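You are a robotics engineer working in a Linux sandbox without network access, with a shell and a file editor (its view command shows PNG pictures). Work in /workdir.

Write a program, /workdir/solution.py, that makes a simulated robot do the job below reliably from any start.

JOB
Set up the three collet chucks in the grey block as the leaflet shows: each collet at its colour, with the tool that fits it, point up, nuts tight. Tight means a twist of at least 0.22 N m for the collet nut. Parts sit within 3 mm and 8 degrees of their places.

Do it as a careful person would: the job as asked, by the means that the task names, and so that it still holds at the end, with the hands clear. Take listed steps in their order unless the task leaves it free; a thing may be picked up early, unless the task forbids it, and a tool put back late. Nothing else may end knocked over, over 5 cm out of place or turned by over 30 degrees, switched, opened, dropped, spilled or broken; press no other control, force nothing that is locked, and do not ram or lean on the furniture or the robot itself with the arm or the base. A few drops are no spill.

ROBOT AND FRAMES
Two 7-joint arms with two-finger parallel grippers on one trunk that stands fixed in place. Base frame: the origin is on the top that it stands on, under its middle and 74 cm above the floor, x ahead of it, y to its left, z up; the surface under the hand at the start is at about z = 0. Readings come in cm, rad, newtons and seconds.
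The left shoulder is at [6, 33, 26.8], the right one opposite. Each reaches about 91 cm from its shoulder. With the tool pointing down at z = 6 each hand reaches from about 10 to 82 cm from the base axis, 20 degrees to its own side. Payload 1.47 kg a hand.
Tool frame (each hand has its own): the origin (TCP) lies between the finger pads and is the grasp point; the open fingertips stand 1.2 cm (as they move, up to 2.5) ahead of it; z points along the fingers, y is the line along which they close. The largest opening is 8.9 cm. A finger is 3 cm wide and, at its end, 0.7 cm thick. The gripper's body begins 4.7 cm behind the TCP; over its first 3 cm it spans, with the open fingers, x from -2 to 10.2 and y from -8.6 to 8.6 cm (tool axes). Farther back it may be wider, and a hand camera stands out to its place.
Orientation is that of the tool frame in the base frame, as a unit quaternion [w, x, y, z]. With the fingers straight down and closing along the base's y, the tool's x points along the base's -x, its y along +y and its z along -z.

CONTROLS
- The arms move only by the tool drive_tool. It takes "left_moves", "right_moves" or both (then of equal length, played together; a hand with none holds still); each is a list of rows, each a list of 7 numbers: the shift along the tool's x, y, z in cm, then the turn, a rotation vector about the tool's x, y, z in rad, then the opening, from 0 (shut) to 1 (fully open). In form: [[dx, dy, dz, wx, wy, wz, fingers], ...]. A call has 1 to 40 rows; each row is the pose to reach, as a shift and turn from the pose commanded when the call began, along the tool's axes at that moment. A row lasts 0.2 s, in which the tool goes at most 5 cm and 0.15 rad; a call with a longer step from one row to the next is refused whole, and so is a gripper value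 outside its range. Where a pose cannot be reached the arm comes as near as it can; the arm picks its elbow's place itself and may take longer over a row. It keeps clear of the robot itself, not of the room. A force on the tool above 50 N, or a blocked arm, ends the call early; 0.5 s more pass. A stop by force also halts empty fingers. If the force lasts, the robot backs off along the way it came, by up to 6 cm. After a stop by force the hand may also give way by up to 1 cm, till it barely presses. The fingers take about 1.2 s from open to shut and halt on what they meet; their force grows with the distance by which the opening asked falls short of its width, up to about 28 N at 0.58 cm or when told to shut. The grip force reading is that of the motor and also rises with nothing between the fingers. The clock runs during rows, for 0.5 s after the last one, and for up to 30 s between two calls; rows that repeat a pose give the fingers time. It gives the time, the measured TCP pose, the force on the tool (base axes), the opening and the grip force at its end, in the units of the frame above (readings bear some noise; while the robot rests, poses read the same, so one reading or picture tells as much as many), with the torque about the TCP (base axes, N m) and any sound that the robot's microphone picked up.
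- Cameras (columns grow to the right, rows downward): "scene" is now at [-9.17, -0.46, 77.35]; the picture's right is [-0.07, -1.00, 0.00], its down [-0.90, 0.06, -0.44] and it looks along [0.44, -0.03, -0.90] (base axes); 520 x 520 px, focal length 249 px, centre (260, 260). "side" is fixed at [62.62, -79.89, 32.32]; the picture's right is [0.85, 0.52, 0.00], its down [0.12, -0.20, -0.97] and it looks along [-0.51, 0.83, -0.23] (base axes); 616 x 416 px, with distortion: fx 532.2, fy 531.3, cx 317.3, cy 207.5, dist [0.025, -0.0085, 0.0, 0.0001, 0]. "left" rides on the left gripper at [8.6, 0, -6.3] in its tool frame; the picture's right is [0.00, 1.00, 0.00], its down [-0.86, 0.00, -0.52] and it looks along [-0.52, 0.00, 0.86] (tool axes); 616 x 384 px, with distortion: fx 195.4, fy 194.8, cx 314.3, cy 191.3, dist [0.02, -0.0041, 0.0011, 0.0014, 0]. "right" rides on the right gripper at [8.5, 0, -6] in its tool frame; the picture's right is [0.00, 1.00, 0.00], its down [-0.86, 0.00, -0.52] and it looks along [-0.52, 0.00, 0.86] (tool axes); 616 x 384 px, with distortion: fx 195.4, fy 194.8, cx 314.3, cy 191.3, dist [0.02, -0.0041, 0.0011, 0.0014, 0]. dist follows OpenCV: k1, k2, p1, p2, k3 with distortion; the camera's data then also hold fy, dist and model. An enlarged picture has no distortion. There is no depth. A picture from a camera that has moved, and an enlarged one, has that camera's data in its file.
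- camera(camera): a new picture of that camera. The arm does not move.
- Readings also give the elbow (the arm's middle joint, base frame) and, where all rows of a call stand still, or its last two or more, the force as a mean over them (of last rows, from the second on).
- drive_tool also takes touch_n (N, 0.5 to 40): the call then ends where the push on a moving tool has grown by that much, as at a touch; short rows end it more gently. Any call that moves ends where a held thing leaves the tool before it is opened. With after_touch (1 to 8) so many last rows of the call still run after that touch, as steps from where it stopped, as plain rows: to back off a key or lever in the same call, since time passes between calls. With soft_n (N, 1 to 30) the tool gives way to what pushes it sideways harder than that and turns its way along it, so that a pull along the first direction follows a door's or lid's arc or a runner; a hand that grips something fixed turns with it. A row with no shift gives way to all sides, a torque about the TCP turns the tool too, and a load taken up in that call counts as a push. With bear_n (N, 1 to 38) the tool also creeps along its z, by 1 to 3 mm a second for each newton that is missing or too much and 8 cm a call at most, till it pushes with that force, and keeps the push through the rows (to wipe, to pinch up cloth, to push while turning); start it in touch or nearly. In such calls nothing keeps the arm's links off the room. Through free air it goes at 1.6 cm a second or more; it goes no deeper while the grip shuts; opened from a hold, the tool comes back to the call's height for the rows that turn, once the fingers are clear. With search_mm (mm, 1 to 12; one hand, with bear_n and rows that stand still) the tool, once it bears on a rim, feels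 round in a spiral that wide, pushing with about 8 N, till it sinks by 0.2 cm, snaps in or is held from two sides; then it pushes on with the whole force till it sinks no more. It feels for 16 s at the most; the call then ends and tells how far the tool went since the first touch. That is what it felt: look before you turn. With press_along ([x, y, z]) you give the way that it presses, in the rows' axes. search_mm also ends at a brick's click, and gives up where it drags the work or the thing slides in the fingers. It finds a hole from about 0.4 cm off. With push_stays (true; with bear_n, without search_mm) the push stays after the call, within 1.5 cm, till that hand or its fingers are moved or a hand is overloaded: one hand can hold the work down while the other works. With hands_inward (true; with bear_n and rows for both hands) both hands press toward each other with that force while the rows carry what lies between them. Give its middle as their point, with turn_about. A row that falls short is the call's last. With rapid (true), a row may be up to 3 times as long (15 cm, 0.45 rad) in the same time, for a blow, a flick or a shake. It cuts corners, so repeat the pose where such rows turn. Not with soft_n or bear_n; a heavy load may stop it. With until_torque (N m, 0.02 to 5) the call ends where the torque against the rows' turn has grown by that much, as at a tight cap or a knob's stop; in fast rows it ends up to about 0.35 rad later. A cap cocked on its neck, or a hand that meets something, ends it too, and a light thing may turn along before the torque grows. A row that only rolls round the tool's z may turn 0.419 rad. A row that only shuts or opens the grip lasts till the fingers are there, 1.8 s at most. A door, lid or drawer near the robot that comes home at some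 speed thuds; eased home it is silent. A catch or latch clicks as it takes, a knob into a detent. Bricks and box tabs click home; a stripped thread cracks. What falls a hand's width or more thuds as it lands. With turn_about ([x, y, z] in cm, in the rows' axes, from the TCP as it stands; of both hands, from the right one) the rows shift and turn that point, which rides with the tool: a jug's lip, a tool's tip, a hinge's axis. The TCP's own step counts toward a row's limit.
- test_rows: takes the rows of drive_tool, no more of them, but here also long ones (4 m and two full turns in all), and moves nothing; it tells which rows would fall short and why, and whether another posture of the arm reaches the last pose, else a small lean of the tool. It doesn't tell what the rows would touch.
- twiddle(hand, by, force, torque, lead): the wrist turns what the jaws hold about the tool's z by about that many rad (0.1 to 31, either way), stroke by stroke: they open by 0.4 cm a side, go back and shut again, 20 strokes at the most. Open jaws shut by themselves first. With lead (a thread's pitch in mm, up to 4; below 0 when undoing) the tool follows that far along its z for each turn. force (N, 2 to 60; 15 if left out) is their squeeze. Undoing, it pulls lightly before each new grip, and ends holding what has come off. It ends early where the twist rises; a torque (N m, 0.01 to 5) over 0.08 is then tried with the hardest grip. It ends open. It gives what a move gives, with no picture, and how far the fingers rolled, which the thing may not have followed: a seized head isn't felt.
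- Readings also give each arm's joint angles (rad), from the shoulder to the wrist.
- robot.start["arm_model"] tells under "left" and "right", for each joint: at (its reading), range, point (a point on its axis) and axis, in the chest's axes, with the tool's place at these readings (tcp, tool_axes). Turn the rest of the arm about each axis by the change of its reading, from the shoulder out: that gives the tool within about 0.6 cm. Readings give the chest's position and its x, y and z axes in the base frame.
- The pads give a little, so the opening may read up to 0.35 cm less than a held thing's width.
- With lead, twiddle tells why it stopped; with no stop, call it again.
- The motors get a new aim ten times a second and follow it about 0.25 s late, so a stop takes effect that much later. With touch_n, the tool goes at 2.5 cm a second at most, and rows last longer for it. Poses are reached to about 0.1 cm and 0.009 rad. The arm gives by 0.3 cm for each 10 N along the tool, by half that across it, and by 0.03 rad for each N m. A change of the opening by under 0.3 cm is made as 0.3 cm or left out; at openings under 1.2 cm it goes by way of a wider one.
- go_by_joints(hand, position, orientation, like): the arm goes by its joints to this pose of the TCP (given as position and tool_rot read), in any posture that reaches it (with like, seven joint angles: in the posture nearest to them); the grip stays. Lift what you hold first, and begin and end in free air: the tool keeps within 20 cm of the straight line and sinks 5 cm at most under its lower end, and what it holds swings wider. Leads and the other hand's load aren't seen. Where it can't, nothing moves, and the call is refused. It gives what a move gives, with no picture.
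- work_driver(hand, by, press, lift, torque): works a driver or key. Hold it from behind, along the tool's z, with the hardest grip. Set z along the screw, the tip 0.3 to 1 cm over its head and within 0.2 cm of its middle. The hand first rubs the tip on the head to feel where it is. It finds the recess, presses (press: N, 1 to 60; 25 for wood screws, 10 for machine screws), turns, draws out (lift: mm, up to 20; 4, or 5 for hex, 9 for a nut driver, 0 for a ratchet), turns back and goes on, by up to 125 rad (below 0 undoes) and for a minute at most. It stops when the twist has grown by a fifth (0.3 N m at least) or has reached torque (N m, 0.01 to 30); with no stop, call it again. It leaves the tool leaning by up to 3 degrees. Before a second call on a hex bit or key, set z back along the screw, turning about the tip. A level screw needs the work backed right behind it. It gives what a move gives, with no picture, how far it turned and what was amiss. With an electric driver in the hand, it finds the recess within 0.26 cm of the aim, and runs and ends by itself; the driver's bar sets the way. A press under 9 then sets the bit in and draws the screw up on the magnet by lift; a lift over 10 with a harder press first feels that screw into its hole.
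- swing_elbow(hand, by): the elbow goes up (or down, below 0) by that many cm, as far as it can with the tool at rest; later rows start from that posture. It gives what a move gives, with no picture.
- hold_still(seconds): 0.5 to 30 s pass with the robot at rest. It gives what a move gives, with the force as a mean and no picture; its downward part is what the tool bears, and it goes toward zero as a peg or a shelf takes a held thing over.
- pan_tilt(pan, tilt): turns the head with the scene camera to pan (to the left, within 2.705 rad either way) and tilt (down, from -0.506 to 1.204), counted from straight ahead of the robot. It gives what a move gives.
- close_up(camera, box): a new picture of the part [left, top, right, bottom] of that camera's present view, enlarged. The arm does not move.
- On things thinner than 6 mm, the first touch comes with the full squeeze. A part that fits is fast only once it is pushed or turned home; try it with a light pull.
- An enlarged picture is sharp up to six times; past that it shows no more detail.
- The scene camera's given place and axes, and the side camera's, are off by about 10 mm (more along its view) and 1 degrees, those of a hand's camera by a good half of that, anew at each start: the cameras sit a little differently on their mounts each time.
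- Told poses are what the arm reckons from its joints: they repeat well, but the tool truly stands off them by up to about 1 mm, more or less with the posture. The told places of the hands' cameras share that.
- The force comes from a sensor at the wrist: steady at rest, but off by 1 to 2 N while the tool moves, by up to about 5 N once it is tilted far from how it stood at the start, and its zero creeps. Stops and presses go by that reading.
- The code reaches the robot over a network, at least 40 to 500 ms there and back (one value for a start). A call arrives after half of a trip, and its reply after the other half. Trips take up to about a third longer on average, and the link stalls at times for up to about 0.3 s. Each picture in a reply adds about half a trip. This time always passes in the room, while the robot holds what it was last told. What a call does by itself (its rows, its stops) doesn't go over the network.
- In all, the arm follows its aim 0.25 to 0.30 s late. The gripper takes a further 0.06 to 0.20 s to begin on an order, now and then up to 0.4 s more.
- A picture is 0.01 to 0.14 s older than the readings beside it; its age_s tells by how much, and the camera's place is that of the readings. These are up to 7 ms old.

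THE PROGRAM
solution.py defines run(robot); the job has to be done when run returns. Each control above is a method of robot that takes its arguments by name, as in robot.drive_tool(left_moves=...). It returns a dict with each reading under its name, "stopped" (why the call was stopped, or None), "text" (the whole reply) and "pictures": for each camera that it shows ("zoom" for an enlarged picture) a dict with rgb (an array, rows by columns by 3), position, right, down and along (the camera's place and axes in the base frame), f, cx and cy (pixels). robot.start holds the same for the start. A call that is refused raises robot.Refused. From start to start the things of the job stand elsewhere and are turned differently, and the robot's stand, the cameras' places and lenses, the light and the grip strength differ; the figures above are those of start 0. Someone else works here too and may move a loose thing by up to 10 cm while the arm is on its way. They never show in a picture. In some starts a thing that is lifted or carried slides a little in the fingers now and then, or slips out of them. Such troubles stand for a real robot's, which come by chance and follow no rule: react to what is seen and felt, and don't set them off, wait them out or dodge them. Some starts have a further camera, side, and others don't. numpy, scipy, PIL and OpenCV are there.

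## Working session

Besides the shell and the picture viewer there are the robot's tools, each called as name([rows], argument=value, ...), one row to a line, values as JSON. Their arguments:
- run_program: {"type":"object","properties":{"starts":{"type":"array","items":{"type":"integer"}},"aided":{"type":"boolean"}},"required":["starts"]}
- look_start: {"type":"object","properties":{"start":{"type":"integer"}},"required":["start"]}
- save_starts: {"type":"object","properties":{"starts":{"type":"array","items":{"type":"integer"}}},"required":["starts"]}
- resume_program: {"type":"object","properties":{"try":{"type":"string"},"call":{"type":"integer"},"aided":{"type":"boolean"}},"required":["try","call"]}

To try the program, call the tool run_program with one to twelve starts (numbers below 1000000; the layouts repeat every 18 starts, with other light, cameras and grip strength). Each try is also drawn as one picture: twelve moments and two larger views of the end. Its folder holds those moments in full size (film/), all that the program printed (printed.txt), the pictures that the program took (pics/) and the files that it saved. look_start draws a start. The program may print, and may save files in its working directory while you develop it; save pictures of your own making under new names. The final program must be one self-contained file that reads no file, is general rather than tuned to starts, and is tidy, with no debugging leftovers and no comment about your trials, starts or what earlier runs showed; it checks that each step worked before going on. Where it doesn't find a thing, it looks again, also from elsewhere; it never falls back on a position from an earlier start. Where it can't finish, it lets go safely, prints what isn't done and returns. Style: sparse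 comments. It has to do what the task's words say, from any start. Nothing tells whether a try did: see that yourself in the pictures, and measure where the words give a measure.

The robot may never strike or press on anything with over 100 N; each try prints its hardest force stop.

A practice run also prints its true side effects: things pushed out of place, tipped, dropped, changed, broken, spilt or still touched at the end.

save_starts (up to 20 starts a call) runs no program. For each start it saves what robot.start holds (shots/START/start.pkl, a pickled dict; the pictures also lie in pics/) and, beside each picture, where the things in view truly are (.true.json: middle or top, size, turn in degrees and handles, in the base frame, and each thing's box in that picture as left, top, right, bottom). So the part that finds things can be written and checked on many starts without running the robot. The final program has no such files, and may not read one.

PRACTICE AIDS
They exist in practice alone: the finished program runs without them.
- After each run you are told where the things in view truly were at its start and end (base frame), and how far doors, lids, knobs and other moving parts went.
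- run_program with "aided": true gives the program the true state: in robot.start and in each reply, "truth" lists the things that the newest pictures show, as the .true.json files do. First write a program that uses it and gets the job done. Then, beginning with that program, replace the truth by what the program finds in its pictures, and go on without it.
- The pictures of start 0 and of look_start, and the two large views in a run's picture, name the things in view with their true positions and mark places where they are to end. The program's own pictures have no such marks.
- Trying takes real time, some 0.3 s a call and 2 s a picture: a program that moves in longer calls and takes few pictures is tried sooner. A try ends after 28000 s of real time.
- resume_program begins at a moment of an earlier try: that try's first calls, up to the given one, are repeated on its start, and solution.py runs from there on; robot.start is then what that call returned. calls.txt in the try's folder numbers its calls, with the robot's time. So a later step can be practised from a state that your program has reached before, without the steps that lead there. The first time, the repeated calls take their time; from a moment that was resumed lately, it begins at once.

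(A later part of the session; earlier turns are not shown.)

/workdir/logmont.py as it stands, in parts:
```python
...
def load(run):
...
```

View /workdir/v/a.png

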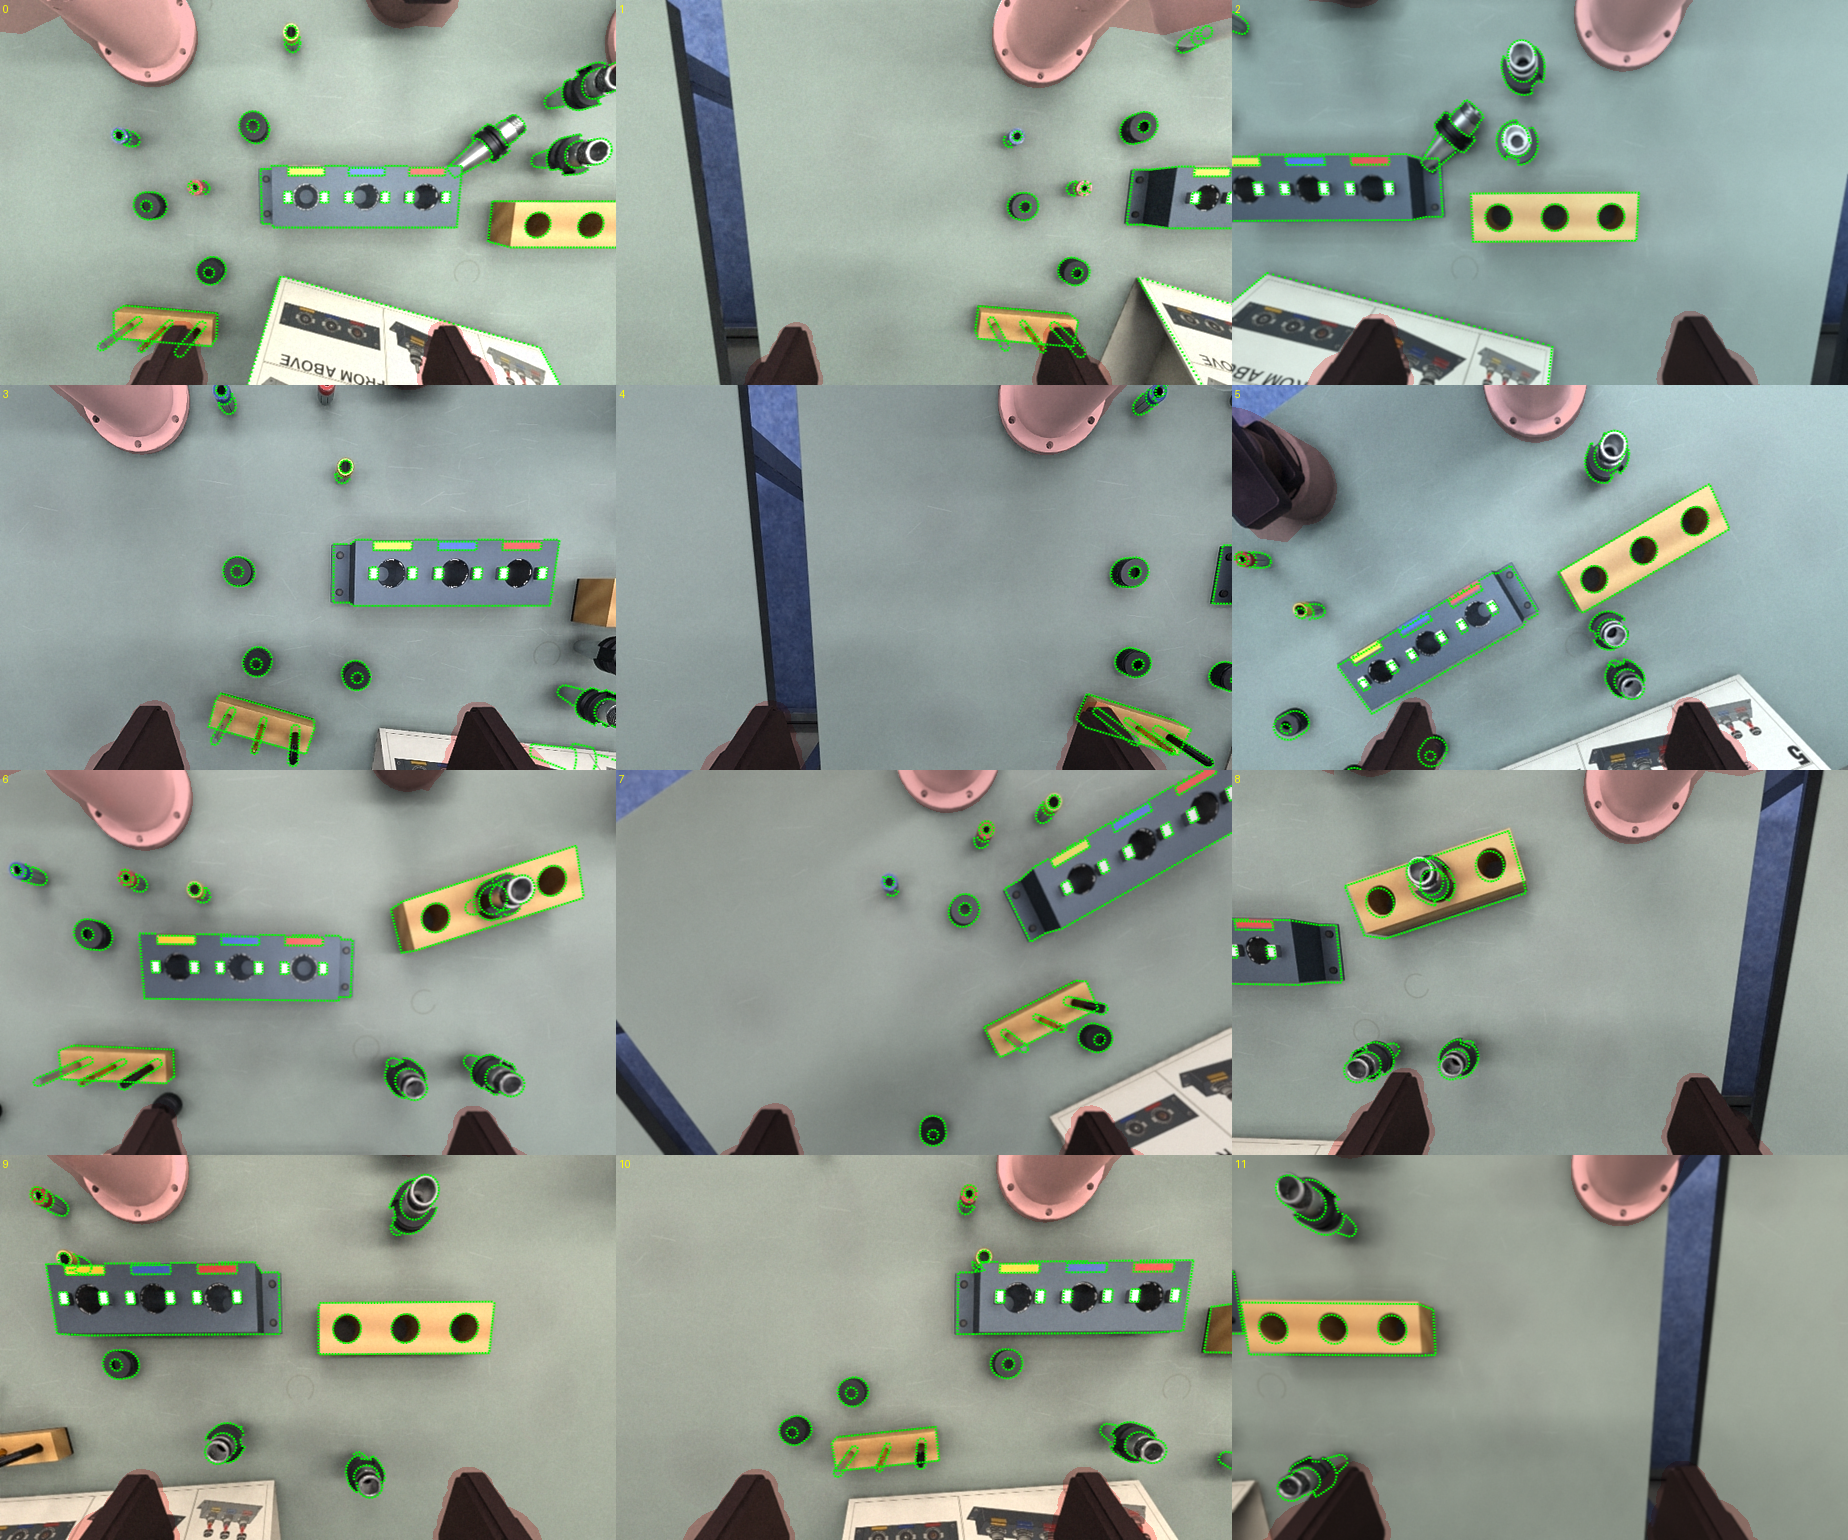

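```bash
cd /workdir; cat lst.py; python3 - <<'E'
import json,glob,numpy as np
for n in range(18):
    T={}
    for f in glob.glob(f'shots/{n}/pics/*.true.json')+glob.glob(f'shots/{n}/*.true.json'):
        d=json.load(open(f))
        for t in (d if isinstance(d,list) else d.get('things',d.get('truth',[]))): T[t['name'],tuple(np.round(t['centre']))]=t
    out=[]
    ab={'collet chuck':'C','collet nut':'n','chuck carrier block':'CAR','drill block':'RK','collet chuck leaflet':'LF','red collet':'r','blue collet':'b','yellow collet':'y'}
    for (k,_),t in sorted(T.items()):
        if k in ab: out.append(f"{ab[k]}{'*' if t['tilt']>30 and ab[k]!='LF' else ''}({t['centre'][0]:.0f},{t['centre'][1]:.0f}"+(f",{t['yaw']+90:.0f}" if ab[k]=='LF' else '')+')')
        elif k not in('gold drill','silver reamer','black tap'): out.append(k)
    print(n,' '.join(out))
E
```

```text
import json,glob,pickle,sys
for s in range(18):
    d=pickle.load(open(f'shots/{s}/start.pkl','rb'))
    print('== start',s,d['left_position'],d['right_position'],d['head pan, tilt'],d['chest position'],list(d['pictures']), d['arm_model']['left']['point'][0], d['arm_model']['right']['point'][0])
    seen={}
    for f in glob.glob(f'shots/{s}/pics/*.true.json'):
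        for t in json.load(open(f))['things']:
            seen[(t['name'],tuple(t['centre']))]=t
    for k in sorted(seen):
        t=seen[k]; print('  ',t['name'],t['centre'],t['size'],t['yaw'],t['tilt'],t['foot_top_z'], {a:b for a,b in t.items() if a not in('name','centre','size','yaw','tilt','foot_top_z','box')} or '')
0 b(19,-36) CAR(30,24) C(14,20) C*(21,11) C(22,20) LF(54,1,-16) n(18,-19) n(28,-34) n(38,-26) RK(46,-33) r(26,-27) y(8,-14)
1 b(7,-22) CAR(30,34) C(19,35) C(37,26) C(44,25) LF(61,18,-6) n(27,-21) n(39,-19) n(41,-6) RK(48,-19) r(6,-10) y(15,-8)
2 b(16,-47) CAR(19,9) C(19,9) C(40,0) C(40,11) LF(65,-22,-1) n(23,-40) n(47,-32) n(48,-58) RK(40,-38) r(17,-34) y(18,-26)
3 b(2,-60) CAR(26,-1) C(13,-1) C(39,-23) C(43,-5) LF(57,-38,4) n(30,-37) n(33,-58) n(39,-66) r(10,-43) y(17,-41)
4 b(35,-56) CAR(18,8) C*(26,-5) C*(29,5) C(47,5) LF(58,-24,-2) n(18,-40) n(32,-51) n(40,-66) r(13,-50) y(35,-42)
5 b(5,-16) CAR(22,29) C(22,29) C(46,18) C(46,39) LF(60,10,0) n(19,-30) n(33,-12) n(34,-23) RK(44,-8) r(12,-12) y(28,-18)
6 b(18,-50) CAR(15,7) C*(15,22) C(28,6) C(32,-8) LF(56,-12,-7) n(23,-41) n(27,-53) n(28,-33) RK(37,-33) r(18,-41) y(4,-20)
7 b(18,-42) CAR(26,19) C*(19,8) C(32,6) C(38,28) LF(58,-8,-2) n(26,-32) n(33,-55) n(33,-24) RK(39,-39) r(7,-25) y(18,-33)
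8 b(18,-46) CAR(26,12) C(25,5) C(35,17) C(37,26) LF(60,-19,-1) n(28,-39) n(34,-21) n(38,-54) RK(44,-28) r(35,-32) y(17,-29)
9 b(28,-43) CAR(30,14) C(13,24) C(38,2) C(47,6) LF(65,-10,-1) n(23,-53) n(36,-27) n(42,-39) RK(48,-31) r(17,-23) y(20,-29)
10 b(8,-20) CAR(24,34) C*(23,19) C(24,41) C(40,25) LF(56,13,-3) n(28,-23) n(36,-37) n(40,-7) RK(44,-21) r(5,-12) y(14,-6)
11 b(27,-47) CAR(28,15) C*(18,24) C(36,14) C*(37,1) LF(56,-21,7) n(19,-29) n(31,-46) n(33,-53) RK(38,-30) r(21,-41) y(15,-23)
12 b(15,-41) CAR(23,9) C(20,3) C(40,15) C(42,26) LF(64,-18,-3) n(38,-34) n(39,-18) n(43,-48) RK(47,-31) r(27,-34) y(14,-24)
13 b(32,-26) CAR(30,24) C(36,23) C(41,4) C(43,22) LF(63,-15,-3) n(20,-47) n(26,-30) n(37,-15) RK(42,-28) r(17,-26) y(17,-13)
14 b(22,-36) CAR(42,8) C(25,23) C(30,33) C*(50,6) LF(66,-13,0) n(20,-45) n(28,-41) n(29,-29) RK(39,-30) r(8,-19) y(19,-23)
15 b(33,-40) CAR(30,24) C(33,6) C(41,8) C(51,22) LF(63,-14,5) n(18,-35) n(34,-29) n(39,-13) RK(45,-27) r(17,-16) y(16,-24)
16 b(15,-39) CAR(30,19) C*(26,7) C(44,29) C(48,10) LF(64,-14,0) n(17,-18) n(31,-28) n(36,-47) RK(48,-28) r(30,-34) y(16,-26)
17 b(27,-49) CAR(30,14) C(22,24) C(44,20) C(45,7) LF(65,-11,2) n(24,-56) n(36,-35) n(39,-26) RK(44,-38) r(30,-41) y(35,-19)
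```

```bash
cd /workdir; cat m3.py; cat runs/021*/printed.txt | cut -c1-700; tail -12 runs/021*/calls.txt | cut -c1-200; ls runs/021*; cat m2.py | head -40
```

```text
def run(robot):
    L,R=start0(robot)
    held=pose((0,0,2.69))
    def nut(): return truth_of(robot.camera(camera='right'),'collet nut')
    R.move(shifted(R.aim,(27-R.aim[0,3],2.5-R.aim[1,3],-2.5))); shot(R,'hover',4,(0,0,2))
    rep=R.move(shifted(R.aim,-Z*8),step=.3,touch_n=4); tell(R,'touch',rep); print(where(R,held),nut()); shot(R,'touch',4,(0,0,2))
    for k in range(3):
        rep=R.call('twiddle',hand='right',by=25,force=25,torque=0.35,lead=1.5); R.aim=R.T; print(rep['text'][:500]); tell(R,'tw',rep); print(nut()); shot(R,'tw',4,(0,0,2))
        if k==1: break
touch [27.01  2.48 12.75] F [0.7 1.  0. ] Tq [-0.02  0.01  0.03] w 3.73 g 27.8 stopped in row 22 (right hand): the force on the tool changed by as much as was asked; the commanded pose now lies on the row's line, as far along as the tool got
[27.011  2.497 10.06 ] [([17.9, -19.4, 1.0], 176.0, 0), ([37.6, -26.4, 1.0], 49.0, 0), ([27.1, 2.5, 11.1], -12.0, 1)]
  STOPPED twiddle the twist at the wrist rose to the torque asked for
t: 238.0
left_position: [7.73, 67.84, 31.97]
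left_tool_rot: [0.0, 1.0, 0.002, 0.001]
left_ft_force: [0.4, 0.1, -0.2]
left_mean force: [0.43, 0.04, -0.28]
left_torque: [0.0, 0.04, 0.01]
left_width: 4.55
left_grip_force: 0.0
left_joint angles: [-0.73, -0.564, -0.602, 2.19, -0.309, 1.438, -1.211]
left_elbow: [-4.9, 27.22, 53.91]
right_position: [27.01, 2.53, 12.34]
right_tool_rot: [-0.004, 0.893, 0.45, 0.001]
right_ft_force: [0.1, 0.5, -0.2]
right_mean force: [0.22, 0.38, 0.02]
right_torque: [-0.07
tw [27.01  2.53 12.34] F [ 0.1  0.5 -0.2] Tq [-0.07  0.02  0.  ] w 5.65 g 0.2 the twist at the wrist rose to the torque asked for
[([17.9, -19.4, 1.0], 176.0, 0), ([37.6, -26.4, 1.0], 49.0, 0), ([27.0, 2.5, 10.6], -21.0, 0)]
  STOPPED twiddle the twist at the wrist rose to the torque asked for
t: 252.0
left_position: [7.73, 67.84, 31.97]
left_tool_rot: [0.0, 1.0, 0.002, 0.001]
left_ft_force: [0.4, -0.1, -0.4]
left_mean force: [0.36, 0.01, -0.36]
left_torque: [0.02, 0.05, 0.01]
left_width: 4.55
left_grip_force: 0.0
left_joint angles: [-0.73, -0.564, -0.602, 2.19, -0.309, 1.438, -1.211]
left_elbow: [-4.9, 27.22, 53.91]
right_position: [27.01, 2.55, 12.31]
right_tool_rot: [-0.003, 0.891, 0.453, 0.002]
right_ft_force: [0.2, 0.4, 0.0]
right_mean force: [0.24, 0.12, 0.11]
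right_torque: [-0.
tw [27.01  2.55 12.31] F [0.2 0.4 0. ] Tq [-0.05  0.03  0.  ] w 5.53 g 0.1 the twist at the wrist rose to the torque asked for
[([17.9, -19.4, 1.0], 176.0, 0), ([37.6, -26.4, 1.0], 49.0, 0), ([27.0, 2.5, 10.6], -21.0, 0)]
101 151.7 s camera
102 153.2 s drive_tool
103 153.5 s close_up
104 159.0 s drive_tool
105 159.2 s camera
106 159.7 s close_up
107 238.0 s twiddle
108 238.3 s camera
109 238.7 s close_up
110 252.0 s twiddle
111 252.3 s camera
112 252.7 s close_up
calls.txt
film
film.png
log.pkl
pics
printed.txt
solution.py
def run(robot):
    L,R=start0(robot); S=scene0(); del S['red']
    S['c1']=Solid(pose((27,2.5,5.4)),(2.3,5.2))
    R.set_gap(3.2); R.move(shifted(R.aim,Z*6)); shot(R,'collet in',4,(0,0,7))
    print(truth_of(robot.camera(camera='right'),'red collet'))
    S['col']=Solid(pose((27,2.5,10)),(1,1.3))
    held=grab(R,S,'drill',(45.8,-33.1,.5),5.5,.8,pitches=(0,),rise=3.5)
    R.load=np.array([(*apply(held,(0,0,k)),.8) for k in(.5,2,3.5,5)])
    r=hover(R,S,held,(27,2.5,12),range(0,360,30),3,'col'); shot(R,'hover',4,(0,0,6))
    rep=R.move(shifted(r.poses[0],-Z*7),step=.3,touch_n=4); tell(R,'touch',rep); print(where(R,held)); shot(R,'touch',4,(0,0,4))
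    print(truth_of(robot.camera(camera='right'),'gold drill'))
    rep=R.move(shifted(R.aim,-Z*2),step=.1,touch_n=12); tell(R,'touch',rep); print(where(R,held))
    R.set_gap(2.4); R.move(shifted(R.aim,Z*7)); R.load=np.zeros((0,4)); shot(R,'tool in',6,(0,0,9))
    r=robot.camera(camera='right'); print(truth_of(r,'gold drill'),truth_of(r,'red collet'))
    S['drill']=Solid(pose((27,2.5,13)),(.4,4.5))
    held=grab(R,S,'n1',(28.3,-34.3,0),.3,3.8,pitches=(0,))
    R.load=np.array([(*apply(held,(0,0,1)),2.1)])
    r=hover(R,S,held,(27,2.5,18.5),range(0,360,30),1,'drill'); shot(R,'hover',4,(0,0,3))
```

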